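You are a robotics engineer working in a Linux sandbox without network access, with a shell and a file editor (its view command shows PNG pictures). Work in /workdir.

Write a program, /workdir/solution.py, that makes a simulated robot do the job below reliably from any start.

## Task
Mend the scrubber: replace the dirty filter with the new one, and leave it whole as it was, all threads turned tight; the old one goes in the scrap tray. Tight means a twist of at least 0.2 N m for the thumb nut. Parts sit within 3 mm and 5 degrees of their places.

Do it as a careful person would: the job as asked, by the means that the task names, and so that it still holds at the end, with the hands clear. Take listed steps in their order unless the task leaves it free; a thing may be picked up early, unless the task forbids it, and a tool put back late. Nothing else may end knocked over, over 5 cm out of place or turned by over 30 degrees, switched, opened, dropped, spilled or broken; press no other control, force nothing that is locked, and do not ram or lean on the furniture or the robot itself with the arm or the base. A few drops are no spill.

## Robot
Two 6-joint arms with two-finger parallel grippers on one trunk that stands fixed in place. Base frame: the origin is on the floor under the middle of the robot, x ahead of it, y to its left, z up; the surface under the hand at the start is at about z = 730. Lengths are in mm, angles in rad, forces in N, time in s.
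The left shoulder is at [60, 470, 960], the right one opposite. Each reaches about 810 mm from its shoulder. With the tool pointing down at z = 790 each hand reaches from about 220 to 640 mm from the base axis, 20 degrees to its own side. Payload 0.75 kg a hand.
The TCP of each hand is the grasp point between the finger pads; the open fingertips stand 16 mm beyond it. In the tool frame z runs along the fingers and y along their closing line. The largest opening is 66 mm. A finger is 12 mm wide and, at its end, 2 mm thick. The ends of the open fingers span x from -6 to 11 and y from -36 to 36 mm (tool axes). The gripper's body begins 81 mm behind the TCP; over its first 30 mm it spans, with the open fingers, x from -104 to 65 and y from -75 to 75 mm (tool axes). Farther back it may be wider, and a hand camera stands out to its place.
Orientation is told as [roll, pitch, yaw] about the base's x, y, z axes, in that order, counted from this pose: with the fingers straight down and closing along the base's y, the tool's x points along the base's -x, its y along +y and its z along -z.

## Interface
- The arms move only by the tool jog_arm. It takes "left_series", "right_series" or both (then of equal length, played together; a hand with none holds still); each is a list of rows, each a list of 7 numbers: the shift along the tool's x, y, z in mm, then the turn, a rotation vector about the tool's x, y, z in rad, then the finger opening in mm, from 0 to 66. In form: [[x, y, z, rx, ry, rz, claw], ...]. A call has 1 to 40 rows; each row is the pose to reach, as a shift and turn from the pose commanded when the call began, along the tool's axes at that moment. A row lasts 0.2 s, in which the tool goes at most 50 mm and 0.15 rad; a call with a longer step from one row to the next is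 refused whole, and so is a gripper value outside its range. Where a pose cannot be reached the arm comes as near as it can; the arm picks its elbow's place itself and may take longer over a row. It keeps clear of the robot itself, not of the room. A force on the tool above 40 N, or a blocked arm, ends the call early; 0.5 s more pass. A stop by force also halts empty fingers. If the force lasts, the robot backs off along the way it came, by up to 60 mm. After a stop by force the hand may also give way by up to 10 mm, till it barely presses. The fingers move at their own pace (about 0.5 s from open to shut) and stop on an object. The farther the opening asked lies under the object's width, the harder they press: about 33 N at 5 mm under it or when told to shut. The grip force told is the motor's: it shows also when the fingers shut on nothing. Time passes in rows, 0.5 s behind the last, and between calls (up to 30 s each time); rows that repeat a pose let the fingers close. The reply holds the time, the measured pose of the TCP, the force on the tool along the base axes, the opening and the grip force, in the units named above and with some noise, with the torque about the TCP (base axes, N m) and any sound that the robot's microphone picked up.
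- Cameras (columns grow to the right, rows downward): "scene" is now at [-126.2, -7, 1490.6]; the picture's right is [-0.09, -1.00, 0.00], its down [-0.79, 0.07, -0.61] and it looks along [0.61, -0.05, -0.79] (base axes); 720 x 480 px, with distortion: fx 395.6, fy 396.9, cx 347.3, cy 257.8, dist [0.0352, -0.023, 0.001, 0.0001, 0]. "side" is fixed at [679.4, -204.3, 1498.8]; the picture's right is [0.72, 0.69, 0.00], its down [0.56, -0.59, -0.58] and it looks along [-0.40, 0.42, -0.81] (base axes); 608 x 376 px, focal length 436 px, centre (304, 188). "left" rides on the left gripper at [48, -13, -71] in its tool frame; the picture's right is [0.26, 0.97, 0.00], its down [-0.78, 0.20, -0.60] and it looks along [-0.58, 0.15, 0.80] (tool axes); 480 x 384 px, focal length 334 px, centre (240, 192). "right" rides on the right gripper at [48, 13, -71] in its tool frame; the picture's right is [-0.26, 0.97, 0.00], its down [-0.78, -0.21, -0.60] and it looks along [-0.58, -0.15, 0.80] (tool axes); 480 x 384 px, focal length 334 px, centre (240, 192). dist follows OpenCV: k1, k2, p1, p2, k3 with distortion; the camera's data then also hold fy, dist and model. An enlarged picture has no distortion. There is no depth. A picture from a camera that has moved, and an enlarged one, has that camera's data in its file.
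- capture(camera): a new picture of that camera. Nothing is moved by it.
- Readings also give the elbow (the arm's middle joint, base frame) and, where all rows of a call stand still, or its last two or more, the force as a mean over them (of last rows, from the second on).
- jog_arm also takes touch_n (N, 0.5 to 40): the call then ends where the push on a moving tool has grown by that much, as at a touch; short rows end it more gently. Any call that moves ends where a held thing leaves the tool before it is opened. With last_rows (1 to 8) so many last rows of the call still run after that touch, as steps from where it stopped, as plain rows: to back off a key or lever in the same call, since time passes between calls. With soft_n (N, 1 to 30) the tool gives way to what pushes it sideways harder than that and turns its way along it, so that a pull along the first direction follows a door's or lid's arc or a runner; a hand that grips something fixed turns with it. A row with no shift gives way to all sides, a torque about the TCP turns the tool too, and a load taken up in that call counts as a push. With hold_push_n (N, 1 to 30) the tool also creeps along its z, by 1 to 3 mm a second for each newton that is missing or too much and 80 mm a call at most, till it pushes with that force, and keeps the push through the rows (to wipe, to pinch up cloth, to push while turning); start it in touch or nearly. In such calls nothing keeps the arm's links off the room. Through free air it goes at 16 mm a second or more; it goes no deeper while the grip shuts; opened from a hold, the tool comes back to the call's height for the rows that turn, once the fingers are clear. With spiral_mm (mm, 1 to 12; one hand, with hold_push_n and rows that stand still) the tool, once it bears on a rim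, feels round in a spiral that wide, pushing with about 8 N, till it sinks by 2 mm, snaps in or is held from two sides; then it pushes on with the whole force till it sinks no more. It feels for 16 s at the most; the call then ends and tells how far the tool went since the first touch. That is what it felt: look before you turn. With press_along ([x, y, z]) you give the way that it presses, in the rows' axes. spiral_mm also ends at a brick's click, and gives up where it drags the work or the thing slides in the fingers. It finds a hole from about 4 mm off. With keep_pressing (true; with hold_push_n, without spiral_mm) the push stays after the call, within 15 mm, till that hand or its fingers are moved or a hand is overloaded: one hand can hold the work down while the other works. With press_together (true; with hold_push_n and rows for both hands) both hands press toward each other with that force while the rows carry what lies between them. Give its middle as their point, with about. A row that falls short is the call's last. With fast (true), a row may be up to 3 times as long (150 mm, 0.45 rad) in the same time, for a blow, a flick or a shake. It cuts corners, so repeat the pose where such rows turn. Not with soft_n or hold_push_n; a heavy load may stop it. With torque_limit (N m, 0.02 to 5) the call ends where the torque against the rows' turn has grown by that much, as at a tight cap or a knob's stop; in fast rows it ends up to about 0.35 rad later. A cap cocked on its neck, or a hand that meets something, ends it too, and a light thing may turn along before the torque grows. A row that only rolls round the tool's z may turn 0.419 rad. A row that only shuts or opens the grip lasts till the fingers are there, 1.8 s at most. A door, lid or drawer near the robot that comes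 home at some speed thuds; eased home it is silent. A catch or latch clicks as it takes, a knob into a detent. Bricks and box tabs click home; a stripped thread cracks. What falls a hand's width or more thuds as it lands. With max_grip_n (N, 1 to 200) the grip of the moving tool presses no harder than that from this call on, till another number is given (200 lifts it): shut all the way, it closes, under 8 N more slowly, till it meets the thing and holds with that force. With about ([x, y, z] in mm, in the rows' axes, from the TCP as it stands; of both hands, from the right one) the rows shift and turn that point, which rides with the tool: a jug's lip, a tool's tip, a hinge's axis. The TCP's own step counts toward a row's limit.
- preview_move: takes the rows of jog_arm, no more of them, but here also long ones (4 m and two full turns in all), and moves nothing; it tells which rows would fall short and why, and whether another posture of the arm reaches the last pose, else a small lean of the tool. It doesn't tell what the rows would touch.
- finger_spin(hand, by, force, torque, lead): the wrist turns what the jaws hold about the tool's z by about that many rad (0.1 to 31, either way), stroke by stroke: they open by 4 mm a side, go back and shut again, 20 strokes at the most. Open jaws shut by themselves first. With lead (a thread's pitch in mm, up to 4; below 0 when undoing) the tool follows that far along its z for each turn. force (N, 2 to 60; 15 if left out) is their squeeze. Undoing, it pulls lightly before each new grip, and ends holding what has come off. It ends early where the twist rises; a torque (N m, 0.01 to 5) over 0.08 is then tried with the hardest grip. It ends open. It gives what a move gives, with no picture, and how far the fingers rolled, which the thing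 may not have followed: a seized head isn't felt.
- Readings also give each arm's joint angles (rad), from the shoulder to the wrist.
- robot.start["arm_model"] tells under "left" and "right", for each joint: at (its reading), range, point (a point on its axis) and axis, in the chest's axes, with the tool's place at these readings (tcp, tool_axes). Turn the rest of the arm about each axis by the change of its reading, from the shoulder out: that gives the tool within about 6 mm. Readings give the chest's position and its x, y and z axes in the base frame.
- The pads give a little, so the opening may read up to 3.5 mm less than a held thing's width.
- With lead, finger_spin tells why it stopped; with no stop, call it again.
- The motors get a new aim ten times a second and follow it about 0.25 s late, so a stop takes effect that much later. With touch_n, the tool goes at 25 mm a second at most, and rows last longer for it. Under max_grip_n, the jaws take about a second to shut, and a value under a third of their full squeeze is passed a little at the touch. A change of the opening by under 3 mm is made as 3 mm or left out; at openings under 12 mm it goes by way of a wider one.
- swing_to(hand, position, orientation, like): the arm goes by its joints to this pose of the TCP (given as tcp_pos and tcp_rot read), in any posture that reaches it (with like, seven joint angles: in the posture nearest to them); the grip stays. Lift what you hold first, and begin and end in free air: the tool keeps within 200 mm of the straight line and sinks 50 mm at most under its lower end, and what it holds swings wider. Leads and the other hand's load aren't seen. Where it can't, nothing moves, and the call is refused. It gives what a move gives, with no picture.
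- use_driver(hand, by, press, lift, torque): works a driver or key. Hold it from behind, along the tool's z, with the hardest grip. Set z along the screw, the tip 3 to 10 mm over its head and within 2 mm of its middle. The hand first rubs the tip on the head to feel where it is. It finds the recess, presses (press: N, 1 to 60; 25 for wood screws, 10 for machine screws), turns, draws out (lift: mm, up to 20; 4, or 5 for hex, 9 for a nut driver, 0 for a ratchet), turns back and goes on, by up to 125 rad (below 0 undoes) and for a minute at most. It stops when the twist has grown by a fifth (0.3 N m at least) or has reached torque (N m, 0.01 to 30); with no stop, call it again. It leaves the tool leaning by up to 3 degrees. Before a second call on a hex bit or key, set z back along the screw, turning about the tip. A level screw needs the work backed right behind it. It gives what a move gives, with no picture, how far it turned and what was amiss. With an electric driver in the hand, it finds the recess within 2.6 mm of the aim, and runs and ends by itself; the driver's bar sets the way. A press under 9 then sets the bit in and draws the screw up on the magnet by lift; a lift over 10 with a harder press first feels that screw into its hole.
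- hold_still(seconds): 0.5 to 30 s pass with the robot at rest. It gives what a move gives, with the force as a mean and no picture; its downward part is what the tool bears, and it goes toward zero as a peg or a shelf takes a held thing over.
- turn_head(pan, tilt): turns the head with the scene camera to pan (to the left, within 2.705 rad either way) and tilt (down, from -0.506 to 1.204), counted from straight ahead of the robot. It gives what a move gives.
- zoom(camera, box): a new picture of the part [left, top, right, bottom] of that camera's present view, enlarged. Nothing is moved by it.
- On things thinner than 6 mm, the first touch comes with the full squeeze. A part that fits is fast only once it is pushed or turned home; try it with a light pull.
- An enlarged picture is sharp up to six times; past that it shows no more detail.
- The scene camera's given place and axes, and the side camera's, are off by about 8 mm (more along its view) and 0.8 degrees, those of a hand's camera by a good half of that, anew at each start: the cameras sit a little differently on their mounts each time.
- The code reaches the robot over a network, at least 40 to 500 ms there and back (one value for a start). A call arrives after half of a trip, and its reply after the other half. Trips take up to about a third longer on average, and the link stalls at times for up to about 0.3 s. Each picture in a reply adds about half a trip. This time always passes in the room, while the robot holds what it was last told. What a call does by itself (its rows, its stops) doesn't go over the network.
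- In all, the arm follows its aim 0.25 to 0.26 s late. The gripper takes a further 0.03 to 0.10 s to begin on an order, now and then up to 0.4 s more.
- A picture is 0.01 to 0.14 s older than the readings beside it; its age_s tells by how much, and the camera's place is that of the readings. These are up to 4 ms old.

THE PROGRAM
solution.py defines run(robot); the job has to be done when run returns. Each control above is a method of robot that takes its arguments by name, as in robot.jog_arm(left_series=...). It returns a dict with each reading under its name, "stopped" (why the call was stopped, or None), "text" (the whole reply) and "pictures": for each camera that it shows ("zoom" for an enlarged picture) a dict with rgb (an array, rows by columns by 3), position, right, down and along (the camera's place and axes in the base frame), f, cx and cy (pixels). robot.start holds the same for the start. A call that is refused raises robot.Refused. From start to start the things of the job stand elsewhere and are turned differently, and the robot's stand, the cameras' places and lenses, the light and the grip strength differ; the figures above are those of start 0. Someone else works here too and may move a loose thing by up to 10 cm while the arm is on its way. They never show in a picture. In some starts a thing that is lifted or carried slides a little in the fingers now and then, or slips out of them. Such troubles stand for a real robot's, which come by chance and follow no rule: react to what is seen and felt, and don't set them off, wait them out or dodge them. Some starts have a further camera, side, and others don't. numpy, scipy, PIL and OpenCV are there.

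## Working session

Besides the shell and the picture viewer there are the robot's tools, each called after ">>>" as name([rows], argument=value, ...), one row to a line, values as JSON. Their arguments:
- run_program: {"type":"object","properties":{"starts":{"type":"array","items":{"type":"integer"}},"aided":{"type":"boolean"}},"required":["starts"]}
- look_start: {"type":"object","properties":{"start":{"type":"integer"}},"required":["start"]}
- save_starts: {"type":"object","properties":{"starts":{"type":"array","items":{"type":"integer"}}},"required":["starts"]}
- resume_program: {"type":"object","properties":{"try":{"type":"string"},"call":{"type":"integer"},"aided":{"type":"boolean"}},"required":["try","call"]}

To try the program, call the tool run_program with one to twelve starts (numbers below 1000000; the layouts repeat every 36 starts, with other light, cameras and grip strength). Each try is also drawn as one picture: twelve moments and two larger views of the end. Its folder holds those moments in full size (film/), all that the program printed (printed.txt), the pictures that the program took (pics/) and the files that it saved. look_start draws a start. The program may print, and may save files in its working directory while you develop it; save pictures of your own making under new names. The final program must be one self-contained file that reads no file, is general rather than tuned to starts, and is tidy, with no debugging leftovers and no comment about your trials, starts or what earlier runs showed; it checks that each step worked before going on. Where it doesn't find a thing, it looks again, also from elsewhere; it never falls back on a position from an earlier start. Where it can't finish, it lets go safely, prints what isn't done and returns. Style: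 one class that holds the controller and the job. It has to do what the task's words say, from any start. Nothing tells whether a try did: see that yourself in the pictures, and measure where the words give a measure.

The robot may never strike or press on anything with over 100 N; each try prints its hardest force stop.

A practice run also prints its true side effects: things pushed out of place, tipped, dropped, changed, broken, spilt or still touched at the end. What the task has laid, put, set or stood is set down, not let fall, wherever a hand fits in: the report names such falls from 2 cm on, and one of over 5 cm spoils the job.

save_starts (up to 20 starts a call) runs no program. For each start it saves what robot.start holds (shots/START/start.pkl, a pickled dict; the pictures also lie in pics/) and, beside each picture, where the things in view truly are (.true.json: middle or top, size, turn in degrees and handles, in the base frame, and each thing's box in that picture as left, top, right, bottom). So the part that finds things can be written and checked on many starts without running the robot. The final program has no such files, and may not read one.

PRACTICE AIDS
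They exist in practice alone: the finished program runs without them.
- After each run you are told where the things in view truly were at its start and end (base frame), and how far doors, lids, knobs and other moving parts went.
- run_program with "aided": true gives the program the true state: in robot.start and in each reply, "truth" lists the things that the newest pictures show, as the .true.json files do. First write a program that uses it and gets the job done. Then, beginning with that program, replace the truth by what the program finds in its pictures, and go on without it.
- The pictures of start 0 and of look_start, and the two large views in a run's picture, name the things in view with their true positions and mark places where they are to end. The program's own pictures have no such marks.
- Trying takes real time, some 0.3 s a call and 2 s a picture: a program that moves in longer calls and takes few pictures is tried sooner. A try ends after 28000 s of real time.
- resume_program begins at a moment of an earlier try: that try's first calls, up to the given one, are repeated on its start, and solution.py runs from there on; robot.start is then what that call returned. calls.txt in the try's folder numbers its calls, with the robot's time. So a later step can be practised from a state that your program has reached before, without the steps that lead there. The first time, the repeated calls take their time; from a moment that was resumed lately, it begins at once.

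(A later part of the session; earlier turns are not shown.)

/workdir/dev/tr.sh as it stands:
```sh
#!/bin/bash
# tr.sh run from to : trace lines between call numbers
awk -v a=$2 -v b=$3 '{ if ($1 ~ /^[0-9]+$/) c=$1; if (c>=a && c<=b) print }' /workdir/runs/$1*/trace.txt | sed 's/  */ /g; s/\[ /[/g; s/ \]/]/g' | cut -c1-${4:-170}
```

>>> run_program(starts=[110,113,114,123,124,129,130,131,137,138,139,141], aided=true)

```text
start 110: the program ran to its end; ended at 627 s after 410 calls; force stops 0; side effects: none; picture: runs/022_start110/film.png
truly, at the start (base frame, mm): filter middle [316.0, -25.0, 748.0], turned -160.0 degrees; carbon cartridge middle [380.0, 85.0, 796.0], turned -90.0 degrees; scrubber fan middle [380.0, 85.0, 815.0], turned -90.0 degrees; thumb nut middle [380.0, 121.0, 829.0], turned -90.0 degrees; thumb nut middle [380.0, 49.0, 829.0], turned -90.0 degrees; dirty filter middle [380.0, 85.0, 776.0], turned -90.0 degrees; scrap top [400.0, 250.0, 743.0], turned -90.0 degrees; scrap tray middle [400.0, 250.0, 751.0], turned -90.0 degrees; pump spray bottle middle [290.0, 367.0, 785.0], turned -90.0 degrees; air scrubber base middle [380.0, 85.0, 785.0], turned -90.0 degrees; air scrubber project board middle [445.0, 85.0, 737.0], turned -90.0 degrees; bed adhesive stick middle [290.0, 433.0, 773.0], turned -90.0 degrees; adhesive cap middle [222.0, 365.0, 742.0], turned -90.0 degrees; scrubber leaflet middle [624.0, 85.0, 872.0], turned -90.0 degrees; spray cap middle [222.0, 425.0, 743.0], turned -90.0 degrees; yellow cloth middle [429.0, 465.0, 756.0], its own corners [[440.0, 469.0, 735.0], [531.0, 411.0, 772.0], [492.0, 428.0, 764.0], [356.0, 507.0, 731.0]], 22% lying open
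truly, at the end (base frame, mm): filter middle [379.0, 85.0, 776.0], turned 90.0 degrees; carbon cartridge middle [380.0, 85.0, 796.0], turned -90.0 degrees; scrubber fan middle [379.0, 85.0, 815.0], turned -90.0 degrees; thumb nut middle [203.0, 188.0, 745.0], turned -29.0 degrees; thumb nut middle [290.0, 113.0, 745.0], turned -15.0 degrees; dirty filter middle [401.0, 246.0, 752.0], turned 2.0 degrees; scrap top [401.0, 250.0, 743.0], turned -90.0 degrees; pump spray bottle middle [290.0, 367.0, 785.0], turned -90.0 degrees; bed adhesive stick middle [290.0, 433.0, 773.0], turned -90.0 degrees; adhesive cap middle [222.0, 365.0, 742.0], turned -90.0 degrees; spray cap middle [222.0, 425.0, 743.0], turned -90.0 degrees; cleaning caddy middle [325.0, -271.0, 747.0], turned -90.0 degrees; motor lead plug middle [388.0, -457.0, 735.0], turned -90.0 degrees; yellow cloth middle [429.0, 465.0, 756.0], its own corners [[440.0, 469.0, 735.0], [531.0, 411.0, 772.0], [492.0, 428.0, 764.0], [356.0, 507.0, 731.0]], 22% lying open; scrap tray middle [401.0, 250.0, 751.0], turned -90.0 degrees; switch lead plug middle [276.0, -497.0, 735.0], turned 180.0 degrees
391 Trying again: the left nut is no longer where it was.
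410 Stopped because the left nut was not found. Not done: tighten the left nut; tighten the right nut; check the work.
410 t 626.5 cpu 32

start 113: the program ran to its end; ended at 612 s after 380 calls; force stops 0; side effects: none; picture: runs/022_start113/film.png
truly, at the start (base frame, mm): filter middle [348.0, -98.0, 748.0], turned 135.0 degrees; carbon cartridge middle [430.0, 35.0, 796.0], turned -90.0 degrees; scrubber fan middle [430.0, 35.0, 815.0], turned -90.0 degrees; thumb nut middle [430.0, 71.0, 829.0], turned -90.0 degrees; thumb nut middle [430.0, -1.0, 829.0], turned -90.0 degrees; dirty filter middle [430.0, 35.0, 776.0], turned -90.0 degrees; scrap top [450.0, 200.0, 743.0], turned -90.0 degrees; pump spray bottle middle [340.0, 317.0, 785.0], turned -90.0 degrees; air scrubber base middle [430.0, 35.0, 785.0], turned -90.0 degrees; scrap tray middle [450.0, 200.0, 751.0], turned -90.0 degrees; adhesive cap middle [272.0, 315.0, 742.0], turned -90.0 degrees; air scrubber project board middle [495.0, 35.0, 737.0], turned -90.0 degrees; bed adhesive stick middle [340.0, 383.0, 773.0], turned -90.0 degrees; spray cap middle [272.0, 375.0, 743.0], turned -90.0 degrees; cleaning caddy middle [375.0, -321.0, 747.0], turned -90.0 degrees; round dusting brush middle [552.0, -265.0, 773.0], turned -90.0 degrees
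truly, at the end (base frame, mm): filter middle [348.0, -98.0, 748.0], turned 135.0 degrees; carbon cartridge middle [430.0, 35.0, 796.0], turned -90.0 degrees; scrubber fan middle [430.0, 36.0, 815.0], turned -90.0 degrees; thumb nut middle [296.0, 66.0, 745.0], turned -13.0 degrees; thumb nut middle [429.0, 0.0, 833.0], turned 99.0 degrees; dirty filter middle [430.0, 35.0, 776.0], turned -90.0 degrees; scrap top [450.0, 200.0, 743.0], turned -90.0 degrees; pump spray bottle middle [340.0, 317.0, 785.0], turned -90.0 degrees; bed adhesive stick middle [340.0, 383.0, 773.0], turned -90.0 degrees; spray cap middle [272.0, 375.0, 743.0], turned -90.0 degrees; adhesive cap middle [272.0, 315.0, 742.0], turned -90.0 degrees; cleaning caddy middle [375.0, -321.0, 747.0], turned -90.0 degrees; yellow cloth middle [479.0, 415.0, 756.0], its own corners [[490.0, 419.0, 735.0], [581.0, 361.0, 772.0], [542.0, 378.0, 764.0], [405.0, 457.0, 731.0]], 22% lying open; fan lead plug middle [238.0, -539.0, 735.0], turned -180.0 degrees; switch lead plug middle [326.0, -547.0, 735.0], turned -180.0 degrees; motor lead plug middle [282.0, -563.0, 735.0], turned -180.0 degrees
229 Trying again: the right nut is not seen on its stud.
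380 Stopped because the scrubber does not look as it should. Not done: take off the right nut; take off the fan; take off the cartridge; lay the dirty filter in the scrap tray; fit the new filter; fit the cartridge; fit the fan; tighten the left nut; tighten the right nut; check the work.
380 t 611.6 cpu 24

start 114: the program ran to its end; ended at 1136 s after 778 calls; force stops 0; side effects: none; picture: runs/022_start114/film.png
truly, at the start (base frame, mm): filter middle [337.0, -69.0, 748.0], turned 106.0 degrees; carbon cartridge middle [430.0, 35.0, 796.0], turned -90.0 degrees; scrubber fan middle [430.0, 35.0, 815.0], turned -90.0 degrees; thumb nut middle [430.0, 71.0, 829.0], turned -90.0 degrees; thumb nut middle [430.0, -1.0, 829.0], turned -90.0 degrees; dirty filter middle [430.0, 35.0, 776.0], turned -90.0 degrees; scrap top [450.0, 200.0, 743.0], turned -90.0 degrees; pump spray bottle middle [340.0, 317.0, 785.0], turned -90.0 degrees; air scrubber base middle [430.0, 35.0, 785.0], turned -90.0 degrees; adhesive cap middle [272.0, 315.0, 742.0], turned -90.0 degrees; scrap tray middle [450.0, 200.0, 751.0], turned -90.0 degrees; bed adhesive stick middle [340.0, 383.0, 773.0], turned -90.0 degrees; cleaning caddy middle [375.0, -321.0, 747.0], turned -90.0 degrees; round dusting brush middle [552.0, -265.0, 773.0], turned -90.0 degrees; spray cap middle [272.0, 375.0, 743.0], turned -90.0 degrees; air scrubber project board middle [495.0, 35.0, 737.0], turned -90.0 degrees
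truly, at the end (base frame, mm): filter middle [431.0, 34.0, 776.0], turned 90.0 degrees; carbon cartridge middle [430.0, 34.0, 796.0], turned -90.0 degrees; scrubber fan middle [430.0, 35.0, 815.0], turned -91.0 degrees; thumb nut middle [430.0, 71.0, 829.0], turned 103.0 degrees; thumb nut middle [430.0, -1.0, 829.0], turned 82.0 degrees; dirty filter middle [447.0, 198.0, 752.0], turned 0.0 degrees; scrap top [450.0, 200.0, 743.0], turned -90.0 degrees; pump spray bottle middle [340.0, 317.0, 785.0], turned -90.0 degrees; bed adhesive stick middle [340.0, 383.0, 773.0], turned -90.0 degrees; spray cap middle [272.0, 375.0, 743.0], turned -90.0 degrees; adhesive cap middle [272.0, 315.0, 742.0], turned -90.0 degrees; cleaning caddy middle [375.0, -321.0, 747.0], turned -90.0 degrees; yellow cloth middle [479.0, 415.0, 756.0], its own corners [[490.0, 419.0, 735.0], [581.0, 361.0, 772.0], [542.0, 378.0, 764.0], [406.0, 457.0, 731.0]], 22% lying open; fan lead plug middle [238.0, -539.0, 735.0], turned 180.0 degrees; switch lead plug middle [326.0, -547.0, 735.0], turned 180.0 degrees; rag tray middle [510.0, 387.0, 747.0], turned -90.0 degrees
778 The scrubber has its new filter, both nuts are tight and the dirty filter lies in the scrap tray.
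778 t 1136.0 cpu 61

start 123: the program ran to its end; ended at 1296 s after 741 calls; force stops 0; side effects: none; picture: runs/022_start123/film.png
truly, at the start (base frame, mm): filter middle [381.0, -143.0, 748.0], turned -178.0 degrees; carbon cartridge middle [430.0, 35.0, 796.0], turned -90.0 degrees; scrubber fan middle [430.0, 35.0, 815.0], turned -90.0 degrees; thumb nut middle [430.0, 71.0, 829.0], turned -90.0 degrees; thumb nut middle [430.0, -1.0, 829.0], turned -90.0 degrees; dirty filter middle [430.0, 35.0, 776.0], turned -90.0 degrees; scrap top [450.0, 200.0, 743.0], turned -90.0 degrees; air scrubber base middle [430.0, 35.0, 785.0], turned -90.0 degrees; pump spray bottle middle [340.0, 317.0, 785.0], turned -90.0 degrees; scrap tray middle [450.0, 200.0, 751.0], turned -90.0 degrees; adhesive cap middle [272.0, 315.0, 742.0], turned -90.0 degrees; air scrubber project board middle [495.0, 35.0, 737.0], turned -90.0 degrees; cleaning caddy middle [375.0, -321.0, 747.0], turned -90.0 degrees; bed adhesive stick middle [340.0, 383.0, 773.0], turned -90.0 degrees; round dusting brush middle [552.0, -265.0, 773.0], turned -90.0 degrees; spray cap middle [272.0, 375.0, 743.0], turned -90.0 degrees
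truly, at the end (base frame, mm): filter middle [429.0, 35.0, 776.0], turned 90.0 degrees; carbon cartridge middle [429.0, 35.0, 796.0], turned -90.0 degrees; scrubber fan middle [430.0, 36.0, 815.0], turned -91.0 degrees; thumb nut middle [430.0, 71.0, 829.0], turned 105.0 degrees; thumb nut middle [412.0, 12.0, 829.0], turned 135.0 degrees; dirty filter middle [445.0, 202.0, 752.0], turned 0.0 degrees; scrap top [450.0, 200.0, 743.0], turned -90.0 degrees; pump spray bottle middle [340.0, 317.0, 785.0], turned -90.0 degrees; bed adhesive stick middle [340.0, 383.0, 773.0], turned -90.0 degrees; spray cap middle [272.0, 375.0, 743.0], turned -90.0 degrees; adhesive cap middle [272.0, 315.0, 742.0], turned -90.0 degrees; cleaning caddy middle [375.0, -321.0, 747.0], turned -90.0 degrees; yellow cloth middle [479.0, 415.0, 756.0], its own corners [[490.0, 419.0, 735.0], [581.0, 361.0, 772.0], [542.0, 378.0, 764.0], [405.0, 457.0, 731.0]], 22% lying open; switch lead plug middle [326.0, -547.0, 735.0], turned -180.0 degrees; fan lead plug middle [238.0, -539.0, 735.0], turned -180.0 degrees; motor lead plug middle [438.0, -507.0, 735.0], turned -90.0 degrees
332 Trying again: the cartridge slipped out of the hand.
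351 Trying again: the cartridge slipped out of the hand.
691 Trying again: the right nut slipped out of the hand.
710 Trying again: the right nut slipped out of the hand.
741 Stopped because the right nut was not found. Not done: tighten the right nut; check the work.
741 t 1295.8 cpu 58

start 124: the program ran to its end; ended at 1295 s after 791 calls; force stops 0; side effects: none; picture: runs/022_start124/film.png
truly, at the start (base frame, mm): filter middle [417.0, -63.0, 748.0], turned 132.0 degrees; carbon cartridge middle [480.0, 85.0, 796.0], turned -90.0 degrees; scrubber fan middle [480.0, 85.0, 815.0], turned -90.0 degrees; thumb nut middle [480.0, 121.0, 829.0], turned -90.0 degrees; thumb nut middle [480.0, 49.0, 829.0], turned -90.0 degrees; dirty filter middle [480.0, 85.0, 776.0], turned -90.0 degrees; scrap top [500.0, 250.0, 743.0], turned -90.0 degrees; cleaning caddy middle [425.0, -271.0, 747.0], turned -90.0 degrees; round dusting brush middle [602.0, -215.0, 773.0], turned -90.0 degrees; pump spray bottle middle [390.0, 367.0, 785.0], turned -90.0 degrees; air scrubber base middle [480.0, 85.0, 785.0], turned -90.0 degrees; scrap tray middle [500.0, 250.0, 751.0], turned -90.0 degrees; adhesive cap middle [322.0, 365.0, 742.0], turned -90.0 degrees; air scrubber project board middle [545.0, 85.0, 737.0], turned -90.0 degrees; bed adhesive stick middle [390.0, 433.0, 773.0], turned -90.0 degrees; spray cap middle [322.0, 425.0, 743.0], turned -90.0 degrees
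truly, at the end (base frame, mm): filter middle [480.0, 84.0, 776.0], turned -90.0 degrees; carbon cartridge middle [480.0, 86.0, 796.0], turned -90.0 degrees; scrubber fan middle [480.0, 86.0, 815.0], turned -90.0 degrees; thumb nut middle [480.0, 121.0, 829.0], turned 107.0 degrees; thumb nut middle [479.0, 49.0, 829.0], turned 92.0 degrees; dirty filter middle [501.0, 248.0, 752.0], turned 0.0 degrees; scrap top [500.0, 250.0, 743.0], turned -90.0 degrees; pump spray bottle middle [390.0, 367.0, 785.0], turned -90.0 degrees; adhesive cap middle [322.0, 365.0, 742.0], turned -90.0 degrees; bed adhesive stick middle [390.0, 433.0, 773.0], turned -90.0 degrees; spray cap middle [322.0, 425.0, 743.0], turned -90.0 degrees; fan lead plug middle [288.0, -489.0, 735.0], turned -180.0 degrees; motor lead plug middle [332.0, -513.0, 735.0], turned -180.0 degrees; switch lead plug middle [376.0, -497.0, 735.0], turned -180.0 degrees; cleaning caddy middle [425.0, -271.0, 747.0], turned -90.0 degrees; motor lead plug middle [488.0, -457.0, 735.0], turned -90.0 degrees
791 The scrubber has its new filter, both nuts are tight and the dirty filter lies in the scrap tray.
791 t 1295.1 cpu 67

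start 129: the program ran to its end; ended at 1203 s after 811 calls; force stops 0; side effects: none; picture: runs/022_start129/film.png
truly, at the start (base frame, mm): filter middle [357.0, -87.0, 748.0], turned 55.0 degrees; carbon cartridge middle [430.0, 35.0, 796.0], turned -90.0 degrees; scrubber fan middle [430.0, 35.0, 815.0], turned -90.0 degrees; thumb nut middle [430.0, 71.0, 829.0], turned -90.0 degrees; thumb nut middle [430.0, -1.0, 829.0], turned -90.0 degrees; dirty filter middle [430.0, 35.0, 776.0], turned -90.0 degrees; scrap top [450.0, 200.0, 743.0], turned -90.0 degrees; pump spray bottle middle [340.0, 317.0, 785.0], turned -90.0 degrees; bed adhesive stick middle [340.0, 383.0, 773.0], turned -90.0 degrees; scrap tray middle [450.0, 200.0, 751.0], turned -90.0 degrees; adhesive cap middle [272.0, 315.0, 742.0], turned -90.0 degrees; spray cap middle [272.0, 375.0, 743.0], turned -90.0 degrees; air scrubber base middle [430.0, 35.0, 785.0], turned -90.0 degrees; yellow cloth middle [479.0, 415.0, 756.0], its own corners [[490.0, 419.0, 735.0], [581.0, 361.0, 772.0], [542.0, 378.0, 764.0], [405.0, 457.0, 731.0]], 22% lying open; rag tray middle [510.0, 387.0, 747.0], turned -90.0 degrees; air scrubber project board middle [495.0, 35.0, 737.0], turned -90.0 degrees
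truly, at the end (base frame, mm): filter middle [429.0, 36.0, 776.0], turned -90.0 degrees; carbon cartridge middle [430.0, 35.0, 796.0], turned -91.0 degrees; scrubber fan middle [430.0, 35.0, 815.0], turned -91.0 degrees; thumb nut middle [430.0, 71.0, 829.0], turned 107.0 degrees; thumb nut middle [429.0, -1.0, 829.0], turned 82.0 degrees; dirty filter middle [444.0, 209.0, 752.0], turned 0.0 degrees; scrap top [450.0, 201.0, 743.0], turned -90.0 degrees; pump spray bottle middle [340.0, 317.0, 785.0], turned -90.0 degrees; bed adhesive stick middle [340.0, 383.0, 773.0], turned -90.0 degrees; spray cap middle [272.0, 375.0, 743.0], turned -90.0 degrees; adhesive cap middle [272.0, 315.0, 742.0], turned -90.0 degrees; cleaning caddy middle [375.0, -321.0, 747.0], turned -90.0 degrees; yellow cloth middle [479.0, 415.0, 756.0], its own corners [[490.0, 419.0, 735.0], [581.0, 361.0, 772.0], [542.0, 378.0, 764.0], [405.0, 457.0, 731.0]], 22% lying open; switch lead plug middle [326.0, -547.0, 735.0], turned -180.0 degrees; fan lead plug middle [238.0, -539.0, 735.0], turned -180.0 degrees; motor lead plug middle [438.0, -507.0, 735.0], turned -90.0 degrees
357 Trying again: the new filter slipped out of the hand.
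652 Trying again: the right nut is not seen on its stud.
735 Trying again: the left hand was stopped.
811 The scrubber has its new filter, both nuts are tight and the dirty filter lies in the scrap tray.
811 t 1203.3 cpu 66

start 130: the program ran to its end; ended at 1247 s after 888 calls; force stops 0; side effects: none; picture: runs/022_start130/film.png
truly, at the start (base frame, mm): filter middle [330.0, -149.0, 748.0], turned -87.0 degrees; carbon cartridge middle [430.0, 35.0, 796.0], turned -90.0 degrees; scrubber fan middle [430.0, 35.0, 815.0], turned -90.0 degrees; thumb nut middle [430.0, 71.0, 829.0], turned -90.0 degrees; thumb nut middle [430.0, -1.0, 829.0], turned -90.0 degrees; dirty filter middle [430.0, 35.0, 776.0], turned -90.0 degrees; scrap top [450.0, 200.0, 743.0], turned -90.0 degrees; pump spray bottle middle [340.0, 317.0, 785.0], turned -90.0 degrees; scrap tray middle [450.0, 200.0, 751.0], turned -90.0 degrees; air scrubber base middle [430.0, 35.0, 785.0], turned -90.0 degrees; adhesive cap middle [272.0, 315.0, 742.0], turned -90.0 degrees; bed adhesive stick middle [340.0, 383.0, 773.0], turned -90.0 degrees; spray cap middle [272.0, 375.0, 743.0], turned -90.0 degrees; air scrubber project board middle [495.0, 35.0, 737.0], turned -90.0 degrees; cleaning caddy middle [375.0, -321.0, 747.0], turned -90.0 degrees; round dusting brush middle [552.0, -265.0, 773.0], turned -90.0 degrees
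truly, at the end (base frame, mm): filter middle [430.0, 36.0, 776.0], turned 89.0 degrees; carbon cartridge middle [431.0, 36.0, 796.0], turned -91.0 degrees; scrubber fan middle [430.0, 35.0, 815.0], turned -91.0 degrees; thumb nut middle [430.0, 71.0, 829.0], turned 154.0 degrees; thumb nut middle [430.0, -1.0, 829.0], turned 100.0 degrees; dirty filter middle [451.0, 200.0, 752.0], turned -1.0 degrees; scrap top [450.0, 200.0, 743.0], turned -90.0 degrees; pump spray bottle middle [340.0, 317.0, 785.0], turned -90.0 degrees; bed adhesive stick middle [340.0, 383.0, 773.0], turned -90.0 degrees; spray cap middle [272.0, 375.0, 743.0], turned -90.0 degrees; adhesive cap middle [272.0, 315.0, 742.0], turned -90.0 degrees; cleaning caddy middle [375.0, -321.0, 747.0], turned -90.0 degrees; yellow cloth middle [479.0, 415.0, 756.0], its own corners [[490.0, 419.0, 735.0], [581.0, 361.0, 772.0], [542.0, 378.0, 764.0], [406.0, 457.0, 731.0]], 22% lying open; fan lead plug middle [238.0, -539.0, 735.0], turned 180.0 degrees; switch lead plug middle [326.0, -547.0, 735.0], turned 180.0 degrees; scrap tray middle [450.0, 200.0, 751.0], turned -90.0 degrees
496 Trying again: the left nut has slid in the fingers.
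888 The scrubber has its new filter, both nuts are tight and the dirty filter lies in the scrap tray.
888 t 1246.9 cpu 54

start 131: the program ran to its end; ended at 1060 s after 737 calls; force stops 0; side effects: none; picture: runs/022_start131/film.png
truly, at the start (base frame, mm): filter middle [348.0, -37.0, 748.0], turned -50.0 degrees; carbon cartridge middle [380.0, 85.0, 796.0], turned -90.0 degrees; scrubber fan middle [380.0, 85.0, 815.0], turned -90.0 degrees; thumb nut middle [380.0, 121.0, 829.0], turned -90.0 degrees; thumb nut middle [380.0, 49.0, 829.0], turned -90.0 degrees; dirty filter middle [380.0, 85.0, 776.0], turned -90.0 degrees; scrap top [400.0, 250.0, 743.0], turned -90.0 degrees; air scrubber base middle [380.0, 85.0, 785.0], turned -90.0 degrees; air scrubber project board middle [445.0, 85.0, 737.0], turned -90.0 degrees; round dusting brush middle [502.0, -215.0, 773.0], turned -90.0 degrees; pump spray bottle middle [290.0, 367.0, 785.0], turned -90.0 degrees; scrap tray middle [400.0, 250.0, 751.0], turned -90.0 degrees; cleaning caddy middle [325.0, -271.0, 747.0], turned -90.0 degrees; scrubber leaflet middle [624.0, 85.0, 872.0], turned -90.0 degrees; bed adhesive stick middle [290.0, 433.0, 773.0], turned -90.0 degrees; adhesive cap middle [222.0, 365.0, 742.0], turned -90.0 degrees
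truly, at the end (base frame, mm): filter middle [381.0, 85.0, 776.0], turned -90.0 degrees; carbon cartridge middle [380.0, 85.0, 796.0], turned -90.0 degrees; scrubber fan middle [380.0, 85.0, 815.0], turned -90.0 degrees; thumb nut middle [380.0, 121.0, 829.0], turned 152.0 degrees; thumb nut middle [380.0, 49.0, 829.0], turned 106.0 degrees; dirty filter middle [401.0, 249.0, 752.0], turned -1.0 degrees; scrap top [400.0, 250.0, 743.0], turned -90.0 degrees; pump spray bottle middle [290.0, 367.0, 785.0], turned -90.0 degrees; bed adhesive stick middle [290.0, 433.0, 773.0], turned -90.0 degrees; adhesive cap middle [222.0, 365.0, 742.0], turned -90.0 degrees; spray cap middle [222.0, 425.0, 743.0], turned -90.0 degrees; cleaning caddy middle [325.0, -271.0, 747.0], turned -90.0 degrees; yellow cloth middle [429.0, 465.0, 756.0], its own corners [[440.0, 469.0, 735.0], [531.0, 411.0, 772.0], [492.0, 428.0, 764.0], [356.0, 507.0, 731.0]], 22% lying open; scrap tray middle [400.0, 250.0, 751.0], turned -90.0 degrees; motor lead plug middle [388.0, -457.0, 735.0], turned -90.0 degrees; switch lead plug middle [276.0, -497.0, 735.0], turned 180.0 degrees
737 The scrubber has its new filter, both nuts are tight and the dirty filter lies in the scrap tray.
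737 t 1059.7 cpu 43

start 137: the program ran to its end; ended at 1185 s after 750 calls; force stops 0; side effects: none; picture: runs/022_start137/film.png
truly, at the start (base frame, mm): filter middle [409.0, -79.0, 748.0], turned -21.0 degrees; carbon cartridge middle [430.0, 35.0, 796.0], turned -90.0 degrees; scrubber fan middle [430.0, 35.0, 815.0], turned -90.0 degrees; thumb nut middle [430.0, 71.0, 829.0], turned -90.0 degrees; thumb nut middle [430.0, -1.0, 829.0], turned -90.0 degrees; dirty filter middle [430.0, 35.0, 776.0], turned -90.0 degrees; scrap top [450.0, 200.0, 743.0], turned -90.0 degrees; pump spray bottle middle [340.0, 317.0, 785.0], turned -90.0 degrees; bed adhesive stick middle [340.0, 383.0, 773.0], turned -90.0 degrees; adhesive cap middle [272.0, 315.0, 742.0], turned -90.0 degrees; scrap tray middle [450.0, 200.0, 751.0], turned -90.0 degrees; spray cap middle [272.0, 375.0, 743.0], turned -90.0 degrees; air scrubber base middle [430.0, 35.0, 785.0], turned -90.0 degrees; yellow cloth middle [479.0, 415.0, 756.0], its own corners [[490.0, 419.0, 735.0], [581.0, 361.0, 772.0], [542.0, 378.0, 764.0], [406.0, 457.0, 731.0]], 22% lying open; cleaning caddy middle [375.0, -321.0, 747.0], turned -90.0 degrees; rag tray middle [510.0, 387.0, 747.0], turned -90.0 degrees
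truly, at the end (base frame, mm): filter middle [431.0, 34.0, 776.0], turned -91.0 degrees; carbon cartridge middle [430.0, 34.0, 796.0], turned -91.0 degrees; scrubber fan middle [431.0, 34.0, 815.0], turned -91.0 degrees; thumb nut middle [430.0, 71.0, 829.0], turned 107.0 degrees; thumb nut middle [430.0, -1.0, 829.0], turned 99.0 degrees; dirty filter middle [453.0, 198.0, 752.0], turned -1.0 degrees; scrap top [450.0, 200.0, 743.0], turned -90.0 degrees; pump spray bottle middle [340.0, 317.0, 785.0], turned -90.0 degrees; bed adhesive stick middle [340.0, 383.0, 773.0], turned -90.0 degrees; spray cap middle [272.0, 375.0, 743.0], turned -90.0 degrees; adhesive cap middle [272.0, 315.0, 742.0], turned -90.0 degrees; cleaning caddy middle [375.0, -321.0, 747.0], turned -90.0 degrees; yellow cloth middle [479.0, 415.0, 756.0], its own corners [[490.0, 419.0, 735.0], [581.0, 361.0, 772.0], [542.0, 378.0, 764.0], [406.0, 457.0, 731.0]], 22% lying open; switch lead plug middle [326.0, -547.0, 735.0], turned 180.0 degrees; fan lead plug middle [238.0, -539.0, 735.0], turned 180.0 degrees; motor lead plug middle [438.0, -507.0, 735.0], turned -90.0 degrees
750 The scrubber has its new filter, both nuts are tight and the dirty filter lies in the scrap tray.
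750 t 1185.0 cpu 50

start 138: the program ran to its end; ended at 1170 s after 730 calls; force stops 0; side effects: none; picture: runs/022_start138/film.png
truly, at the start (base frame, mm): filter middle [380.0, -12.0, 748.0], turned -79.0 degrees; carbon cartridge middle [480.0, 135.0, 796.0], turned -90.0 degrees; scrubber fan middle [480.0, 135.0, 815.0], turned -90.0 degrees; thumb nut middle [480.0, 171.0, 829.0], turned -90.0 degrees; thumb nut middle [480.0, 99.0, 829.0], turned -90.0 degrees; dirty filter middle [480.0, 135.0, 776.0], turned -90.0 degrees; scrap top [500.0, 300.0, 743.0], turned -90.0 degrees; pump spray bottle middle [390.0, 417.0, 785.0], turned -90.0 degrees; adhesive cap middle [322.0, 415.0, 742.0], turned -90.0 degrees; bed adhesive stick middle [390.0, 483.0, 773.0], turned -90.0 degrees; air scrubber base middle [480.0, 135.0, 785.0], turned -90.0 degrees; scrap tray middle [500.0, 300.0, 751.0], turned -90.0 degrees; spray cap middle [322.0, 475.0, 743.0], turned -90.0 degrees; cleaning caddy middle [425.0, -221.0, 747.0], turned -90.0 degrees; air scrubber project board middle [545.0, 135.0, 737.0], turned -90.0 degrees; round dusting brush middle [602.0, -165.0, 773.0], turned -90.0 degrees
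truly, at the end (base frame, mm): filter middle [481.0, 134.0, 776.0], turned -90.0 degrees; carbon cartridge middle [481.0, 134.0, 796.0], turned -90.0 degrees; scrubber fan middle [480.0, 134.0, 815.0], turned -90.0 degrees; thumb nut middle [480.0, 171.0, 829.0], turned 112.0 degrees; thumb nut middle [480.0, 99.0, 829.0], turned 108.0 degrees; dirty filter middle [495.0, 302.0, 752.0], turned 1.0 degrees; scrap top [500.0, 300.0, 743.0], turned -90.0 degrees; pump spray bottle middle [390.0, 417.0, 785.0], turned -90.0 degrees; adhesive cap middle [322.0, 415.0, 742.0], turned -90.0 degrees; fan lead plug middle [288.0, -439.0, 735.0], turned 180.0 degrees; bed adhesive stick middle [390.0, 483.0, 773.0], turned -90.0 degrees; spray cap middle [322.0, 475.0, 743.0], turned -90.0 degrees; motor lead plug middle [332.0, -463.0, 735.0], turned 180.0 degrees; switch lead plug middle [376.0, -447.0, 735.0], turned 180.0 degrees; scrap tray middle [500.0, 300.0, 751.0], turned -90.0 degrees; cleaning caddy middle [425.0, -221.0, 747.0], turned -90.0 degrees
730 The scrubber has its new filter, both nuts are tight and the dirty filter lies in the scrap tray.
730 t 1170.2 cpu 53

start 139: the program ran to its end; ended at 1297 s after 816 calls; force stops 0; side effects: none; picture: runs/022_start139/film.png
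truly, at the start (base frame, mm): filter middle [428.0, -104.0, 748.0], turned -41.0 degrees; carbon cartridge middle [380.0, 85.0, 796.0], turned -90.0 degrees; scrubber fan middle [380.0, 85.0, 815.0], turned -90.0 degrees; thumb nut middle [380.0, 121.0, 829.0], turned -90.0 degrees; thumb nut middle [380.0, 49.0, 829.0], turned -90.0 degrees; dirty filter middle [380.0, 85.0, 776.0], turned -90.0 degrees; scrap top [400.0, 250.0, 743.0], turned -90.0 degrees; scrap tray middle [400.0, 250.0, 751.0], turned -90.0 degrees; pump spray bottle middle [290.0, 367.0, 785.0], turned -90.0 degrees; round dusting brush middle [502.0, -215.0, 773.0], turned -90.0 degrees; air scrubber base middle [380.0, 85.0, 785.0], turned -90.0 degrees; cleaning caddy middle [325.0, -271.0, 747.0], turned -90.0 degrees; air scrubber project board middle [445.0, 85.0, 737.0], turned -90.0 degrees; bed adhesive stick middle [290.0, 433.0, 773.0], turned -90.0 degrees; adhesive cap middle [222.0, 365.0, 742.0], turned -90.0 degrees; spray cap middle [222.0, 425.0, 743.0], turned -90.0 degrees
truly, at the end (base frame, mm): filter middle [380.0, 85.0, 776.0], turned 90.0 degrees; carbon cartridge middle [380.0, 85.0, 796.0], turned -91.0 degrees; scrubber fan middle [380.0, 85.0, 815.0], turned -91.0 degrees; thumb nut middle [380.0, 121.0, 829.0], turned 134.0 degrees; thumb nut middle [380.0, 49.0, 829.0], turned 57.0 degrees; dirty filter middle [401.0, 249.0, 752.0], turned 0.0 degrees; scrap top [400.0, 250.0, 743.0], turned -90.0 degrees; pump spray bottle middle [290.0, 367.0, 785.0], turned -90.0 degrees; bed adhesive stick middle [290.0, 433.0, 773.0], turned -90.0 degrees; adhesive cap middle [222.0, 365.0, 742.0], turned -90.0 degrees; spray cap middle [222.0, 425.0, 743.0],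 turned -90.0 degrees; cleaning caddy middle [325.0, -271.0, 747.0], turned -90.0 degrees; scrap tray middle [400.0, 250.0, 751.0], turned -90.0 degrees; yellow cloth middle [428.0, 465.0, 756.0], its own corners [[440.0, 469.0, 735.0], [531.0, 411.0, 772.0], [492.0, 428.0, 764.0], [355.0, 507.0, 731.0]], 22% lying open; motor lead plug middle [388.0, -457.0, 735.0], turned -90.0 degrees; switch lead plug middle [276.0, -497.0, 735.0], turned -180.0 degrees
324 Trying again: the new filter is no longer where it was.
385 Trying again: the cartridge slipped out of the hand.
464 Trying again: the fingers did not come round the left nut.
478 Trying again: the left nut slipped out of the hand.
816 The scrubber has its new filter, both nuts are tight and the dirty filter lies in the scrap tray.
816 t 1296.8 cpu 48

start 141: the program ran to its end; ended at 1317 s after 852 calls; force stops 0; side effects: none; picture: runs/022_start141/film.png
truly, at the start (base frame, mm): filter middle [326.0, -27.0, 748.0], turned -36.0 degrees; carbon cartridge middle [430.0, 35.0, 796.0], turned -90.0 degrees; scrubber fan middle [430.0, 35.0, 815.0], turned -90.0 degrees; thumb nut middle [430.0, 71.0, 829.0], turned -90.0 degrees; thumb nut middle [430.0, -1.0, 829.0], turned -90.0 degrees; dirty filter middle [430.0, 35.0, 776.0], turned -90.0 degrees; scrap top [450.0, 200.0, 743.0], turned -90.0 degrees; pump spray bottle middle [340.0, 317.0, 785.0], turned -90.0 degrees; scrap tray middle [450.0, 200.0, 751.0], turned -90.0 degrees; air scrubber base middle [430.0, 35.0, 785.0], turned -90.0 degrees; bed adhesive stick middle [340.0, 383.0, 773.0], turned -90.0 degrees; adhesive cap middle [272.0, 315.0, 742.0], turned -90.0 degrees; spray cap middle [272.0, 375.0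, 743.0], turned -90.0 degrees; cleaning caddy middle [375.0, -321.0, 747.0], turned -90.0 degrees; air scrubber project board middle [495.0, 35.0, 737.0], turned -90.0 degrees; round dusting brush middle [552.0, -265.0, 773.0], turned -90.0 degrees
truly, at the end (base frame, mm): filter middle [429.0, 35.0, 776.0], turned -91.0 degrees; carbon cartridge middle [430.0, 34.0, 796.0], turned -90.0 degrees; scrubber fan middle [429.0, 34.0, 815.0], turned -90.0 degrees; thumb nut middle [430.0, 71.0, 829.0], turned 110.0 degrees; thumb nut middle [429.0, -1.0, 829.0], turned 95.0 degrees; dirty filter middle [449.0, 203.0, 752.0], turned 0.0 degrees; scrap top [450.0, 200.0, 743.0], turned -90.0 degrees; pump spray bottle middle [340.0, 317.0, 785.0], turned -90.0 degrees; bed adhesive stick middle [340.0, 383.0, 773.0], turned -90.0 degrees; spray cap middle [272.0, 375.0, 743.0], turned -90.0 degrees; adhesive cap middle [272.0, 315.0, 742.0], turned -90.0 degrees; cleaning caddy middle [375.0, -321.0, 747.0], turned -90.0 degrees; yellow cloth middle [479.0, 415.0, 756.0], its own corners [[490.0, 419.0, 735.0], [581.0, 361.0, 772.0], [542.0, 378.0, 764.0], [406.0, 457.0, 731.0]], 22% lying open; fan lead plug middle [238.0, -539.0, 735.0], turned 180.0 degrees; switch lead plug middle [326.0, -547.0, 735.0], turned 180.0 degrees; motor lead plug middle [438.0, -507.0, 735.0], turned -90.0 degrees
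852 The scrubber has its new filter, both nuts are tight and the dirty filter lies in the scrap tray.
852 t 1317.3 cpu 60
```

```bash
cd /workdir/dev && mkdir -p v7 && cp see.py cat.py ctl.py eye.py job.py devmain.py v7/ && ./tr.sh 022_start110 386 412 200; echo; ./tr.sh 022_start113 214 262 170
```

```text
386 t585 sight left True #115 0.75 [-1.1 -0.5 0.2 -0.1 0.6 -0.1] s2 [383.3 79.6 738.8] -90.5 [-2 0 -1 35 -39 34] 
386 t585 ===== 9 tighten the left nut
386 t585 plan left nut left 0 [1.1 0. 21.8] [246.8 113.4 739.2] y-0 t0.0
388 t591 look left left nut True #116 0.67 [2.5 -2.7 -2.2 -0.3 0.5 -0.] [248.8 110.6 738.2] y-0 t0.0
389 t593 TRUE nut 203,188,745,-29,0
390 t594 settle 2 True [-0. 0.4 1.5 0.1 0. -0.]
391 t594 look left left nut False #117 0.00 [0. 0. 0. -0. 0. 0.] [248.8 110.6 738.2] y-0 t0.0
>>> Trying again: the left nut is no longer where it was.
393 t598 move [250. 110.7 825.6] [0.1 -0.5 -1.4 0.2 -0.1 0.3] [-1.0, 1.1, -2.2]
393 t598 ===== 9 tighten the left nut
396 t602 spots left nut 
396 t602 spots left nut 
398 t606 spots left nut 
400 t608 spots left nut 
402 t610 spots left nut 
404 t612 spots left nut 
406 t614 spots left nut 
409 t623 spots left nut 
>>> Stopped because the left nut was not found. Not done: tighten the left nut; tighten the right nut; check the work.
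>>> t 626.5 cpu 32

214 t324 TRUE nut 430,-1,834,169,0
214 t324 roll J7 2.733 gap 25.4 8.0 F [-3.2, 5.3, -2.4] M 0.0 [433.8 5.1 846.9]
215 t325 TRUE base 430,31,790,-89,5; fan 430,33,820,-89,5; cart 430,31,801,-89,5; old 431,30,781,-89,5; nut 430,-1,840,170,5
216 t326 TRUE base 430,29,789,-89,3; fan 430,32,819,-89,3; cart 430,31,800,-89,3; old 430,29,780,-89,3; nut 430,-4,838,170,3
216 t326 lift 0 -1.4
218 t330 sight left False #50 0.63 [7.2 1.3 4. 0.8 -2.1 0.6] s146 [433.3 39.9 739.2] -89.7 [-14 0 1 -1 7 -42] 
218 t330 rise 5.37 exp 2.76 #51 0.49 [2.2 -0.6 2.6 0.1 0.2 0.]
221 t334 settle 2 True [0.6 0.2 -2.4 0.9 0.7 0.1]
223 t336 roll J7 -2.747 gap 25.4 8.3 F [-3.8, 4.9, 0.4] M -0.01 [431.4 3.9 846.8]
224 t340 TRUE base 432,31,791,-78,10; fan 426,31,820,-78,10; cart 429,31,801,-79,10; old 433,32,782,-79,10; nut 431,-6,838,110,10
224 t340 roll J7 2.737 gap 26.1 10.3 F [8.8, -10.2, 8.7] M -0.04 [434. 2.8 851.4]
225 t341 TRUE base 431,31,793,-78,10; fan 426,31,822,-78,10; cart 429,31,803,-79,10; nut 431,-5,841,111,10
226 t342 TRUE base 435,31,790,-78,6; fan 432,31,820,-78,6; cart 434,31,801,-78,6; old 436,31,781,-78,6; nut 437,-5,838,111,6
227 t343 lift 1 0.2
229 t347 sight left False #52 0.25 [0.5 1.4 -5.3 -0.6 1.6 1.1] s81 [433.3 39.9 739.2] -89.7 [-14 0 1 -1 7 -42] 
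229 t347 rise None exp 4.44 #53 0.16 [0.7 1.9 -6.8 -0.1 0.1 0.]
>>> Trying again: the right nut is not seen on its stud.
231 t352 move [431.1 5.1 891.2] [2. -2.4 4.6 1.4 1.2 0.3] [5.1, -7.1, -1.0]
235 t362 settle 1 True [-0. 1. -1.3 -0.2 -0.1 -0.2]
236 t363 settle 1 True [0.1 0.5 -1.8 0.1 0.1 0.1]
237 t364 TRUE nut 439,-4,838,110,5
237 t364 roll J7 -0.426 gap 53.0 32.4 F [3.0, -4.9, 11.3] M 0.04 [435.2 33.3 834.5]
238 t367 TRUE base 434,33,795,-85,13; fan 427,35,827,-86,7; cart 431,34,806,-85,13; old 436,33,786,-85,13; nut 427,-1,844,103,13
238 t367 move [429.1 38.1 842.6] [-7.2 2.4 -8. 1.7 0.9 -3.2] [12.6, -12.9, 2.0]
240 t370 TRUE base 440,33,790,-85,7; fan 435,32,820,-85,7; cart 438,32,801,-85,7; old 441,32,781,-85,7; nut 437,-3,838,104,7
241 t372 TRUE base 441,33,790,-85,5; fan 437,34,819,-85,5; cart 439,34,800,-85,5; old 441,34,780,-85,5; nut 439,-2,838,104,5
247 t386 settle 3 True [1.1 -0.6 2.4 -0.1 -0.3 -0.2]
248 t387 settle 1 True [-0.5 -1.2 -2.4 -0.1 -0.2 -0.2]
249 t388 roll J7 -0.536 gap 53.0 32.8 F [-2.6, 2.4, 3.5] M 0.06 [440.4 37.3 835.7]
250 t391 TRUE base 436,34,794,-88,13; fan 429,36,826,-88,7; cart 433,35,805,-87,13; old 438,35,785,-87,13; nut 427,0,842,101,13
250 t391 move [431. 39.7 842.4] [-8.9 1.9 -6.7 1.3 1.3 -2.1] [10.1, -9.0, -1.5]
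252 t394 TRUE base 442,34,790,-87,7; fan 437,33,820,-87,7; cart 440,33,801,-87,7; old 442,33,781,-87,7; nut 438,-2,838,102,7
253 t396 TRUE fan 439,35,819,-87,6; cart 442,34,801,-87,6
257 t403 settle 1 True [0.4 0.1 -0.9 -0.1 -0. 0.]
258 t404 settle 1 True [-0.1 0.5 -0.5 -0.1 -0.2 0.]
259 t406 roll J7 -0.584 gap 53.0 33.6 F [1.0, -1.1, 9.2] M 0.08 [441.5 36.8 832.7]
260 t409 TRUE base 431,37,794,-91,12; fan 424,39,825,-91,7; cart 429,38,804,-91,12; old 432,37,785,-91,12; nut 420,2,841,97,12
260 t409 move [426.1 40.5 838.7] [-5.2 0.1 -6. 0.5 0.9 0.8] [10.5, -10.0, 1.3]
262 t411 TRUE base 434,35,790,-92,8; fan 429,35,819,-92,8; cart 432,35,801,-92,8; old 434,35,781,-92,8; nut 426,-1,837,97,8
```

```bash
cd /workdir/dev && ./tr.sh 022_start123 678 741 190
```

```text
678 t1170 sight left True #178 0.66 [-0.7 -0.5 -0. -0.1 0.4 -0.1] s2 [430.6 32.9 740.1] -91.3 [6 2 -10 -18 0 3] 
678 t1170 rise -0.08 exp 0.00 #179 0.50 [-0. -0.8 -0.1 0.1 -0.1 -0.]
679 t1173 ===== 10 tighten the right nut
679 t1173 plan right nut left 0 [1.1 0. 21.8] [341.6 63.4 738.8] y-45 t0.0
681 t1180 look left right nut True #180 0.77 [5.3 0.1 -0.5 -0.6 -0.4 0.] [344.8 60.1 739.5] y-45 t0.0
682 t1183 settle 1 True [-1.1 -0.8 1.1 -0.2 -0.1 -0.2]
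683 t1183 look left right nut True #181 0.52 [-0.8 0.4 -0.7 -0.4 -0.2 0.] [344.2 61.2 739.7] y-45 t0.0
684 t1186 move [346.8 59.7 765.2] [-1.8 0.7 -2.7 0.1 -0.1 0.2] [0.6, -0.8, 2.4]
687 t1190 settle 3 True [0.4 -0.9 1.9 0.2 0.1 0.1]
688 t1191 roll J7 0.168 gap 24.6 33.2 F [0.0, -0.2, 4.4] M 0.0 [344.1 60.7 759.7]
689 t1193 TRUE nut 341,65,758,-23,1
689 t1193 move [343. 62.8 772.6] [1.1 -2.1 2.1 -0.7 -0.2 -0.] [0.5, -0.3, -3.5]
690 t1193 hold right nut True #182 0.47 [-0.6 -0.5 -0.3 -0.3 0.6 0.] [-0.9 0.2 1.5 0.3 0.8 0.1]
691 t1196 STOP row 5 (left hand): the held thing left the tool
691 t1196 TRUE nut 342,65,745,-22,0
>>> Trying again: the right nut slipped out of the hand.
693 t1198 sight left True #184 0.65 [1.3 1.1 0.4 0.7 -0.7 0.8] s17 [430.1 33.4 740.] -90.6 [7 2 -9 -19 5 4] 
693 t1198 ===== 10 tighten the right nut
696 t1204 spots right nut 0.63 [339.2 65.2 739.9] y-91 t0.0
698 t1209 look left right nut True #186 0.42 [-2.1 3.2 0.2 -0.1 -0. -0.] [342.4 67.2 740.1] y-91 t0.0
700 t1214 look left right nut True #187 0.71 [4.3 -0.2 -1.6 -0.2 0.2 -0.] [341.7 62.8 739.5] y-91 t0.0
700 t1214 plan right nut left 0 [1.1 0. 21.8] [341.7 62.8 739.5] y-91 t0.0
702 t1220 look left right nut True #188 0.76 [0.2 0.7 -1.4 -0.4 -0.9 -0.] [342.3 63.3 739.4] y-91 t0.0
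704 t1225 settle 2 True [-1. -0.1 3.1 0.1 -0. 0.]
705 t1225 look left right nut True #189 0.49 [-0.9 -0.2 0.1 -0. -0.1 -0.] [342.1 64.3 739.8] y-91 t0.0
706 t1228 move [342.3 62.8 763.3] [-0.2 0.5 -0.6 -0.1 0.4 0.3] [-0.2, 0.0, 0.5]
707 t1229 roll J7 -0.621 gap 24.6 33.2 F [-2.2, 2.4, 4.0] M -0.02 [341.9 62.8 762.7]
708 t1231 TRUE nut 340,67,759,-22,1
708 t1231 move [340.3 64.5 775.9] [1.6 -1.7 1.7 -0.5 -0.4 -0.1] [0.2, -0.8, -4.1]
709 t1231 hold right nut True #190 0.51 [-0.2 -0. -0.8 -0. 0.9 -0.] [-1.6 0. -1.9 -0.3 0.8 0.3]
710 t1239 STOP row 32 (left hand): the held thing left the tool
710 t1239 TRUE nut 412,12,829,135,0
>>> Trying again: the right nut slipped out of the hand.
712 t1244 sight left True #192 0.65 [0.3 -0. -0.1 0.4 -0.4 0.2] s7 [429.7 33.8 739.7] -90.5 [6 2 -10 -19 7 4] 
712 t1244 ===== 10 tighten the right nut
714 t1248 spots right nut 0.16 [409.2 9.2 823.9] y90 t0.0
716 t1250 look left right nut False #194 0.48 [-10.5 -15.2 -6.4 0.2 -0.3 0.] [429.4 -2.2 829.7] y-90 t0.0
718 t1252 look left right nut True #195 0.44 [0.6 5.1 -1.7 0.2 0. -0.] [404. 9.9 822.2] y90 t0.0
720 t1255 look left right nut True #196 0.38 [-8.8 5.4 -2.4 -0.2 -0.2 0.] [398.6 1.1 819.9] y90 t0.0
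722 t1259 look left right nut False #197 0.46 [-40.6 1.7 -17.9 8.6 -5.8 -0.] [429.4 -2.2 829.7] y-90 t0.0
724 t1261 look left right nut False #198 0.49 [35.6 -2.7 26.4 -16.8 0.5 -0.] [409.2 9.2 823.9] y90 t0.0
727 t1266 spots right nut 
727 t1266 spots right nut 
729 t1272 spots right nut 
731 t1275 spots right nut 
733 t1278 spots right nut 
735 t1280 spots right nut 
738 t1288 spots right nut 
740 t1291 spots right nut 
>>> Stopped because the right nut was not found. Not done: tighten the right nut; check the work.
>>> t 1295.8 cpu 58
```

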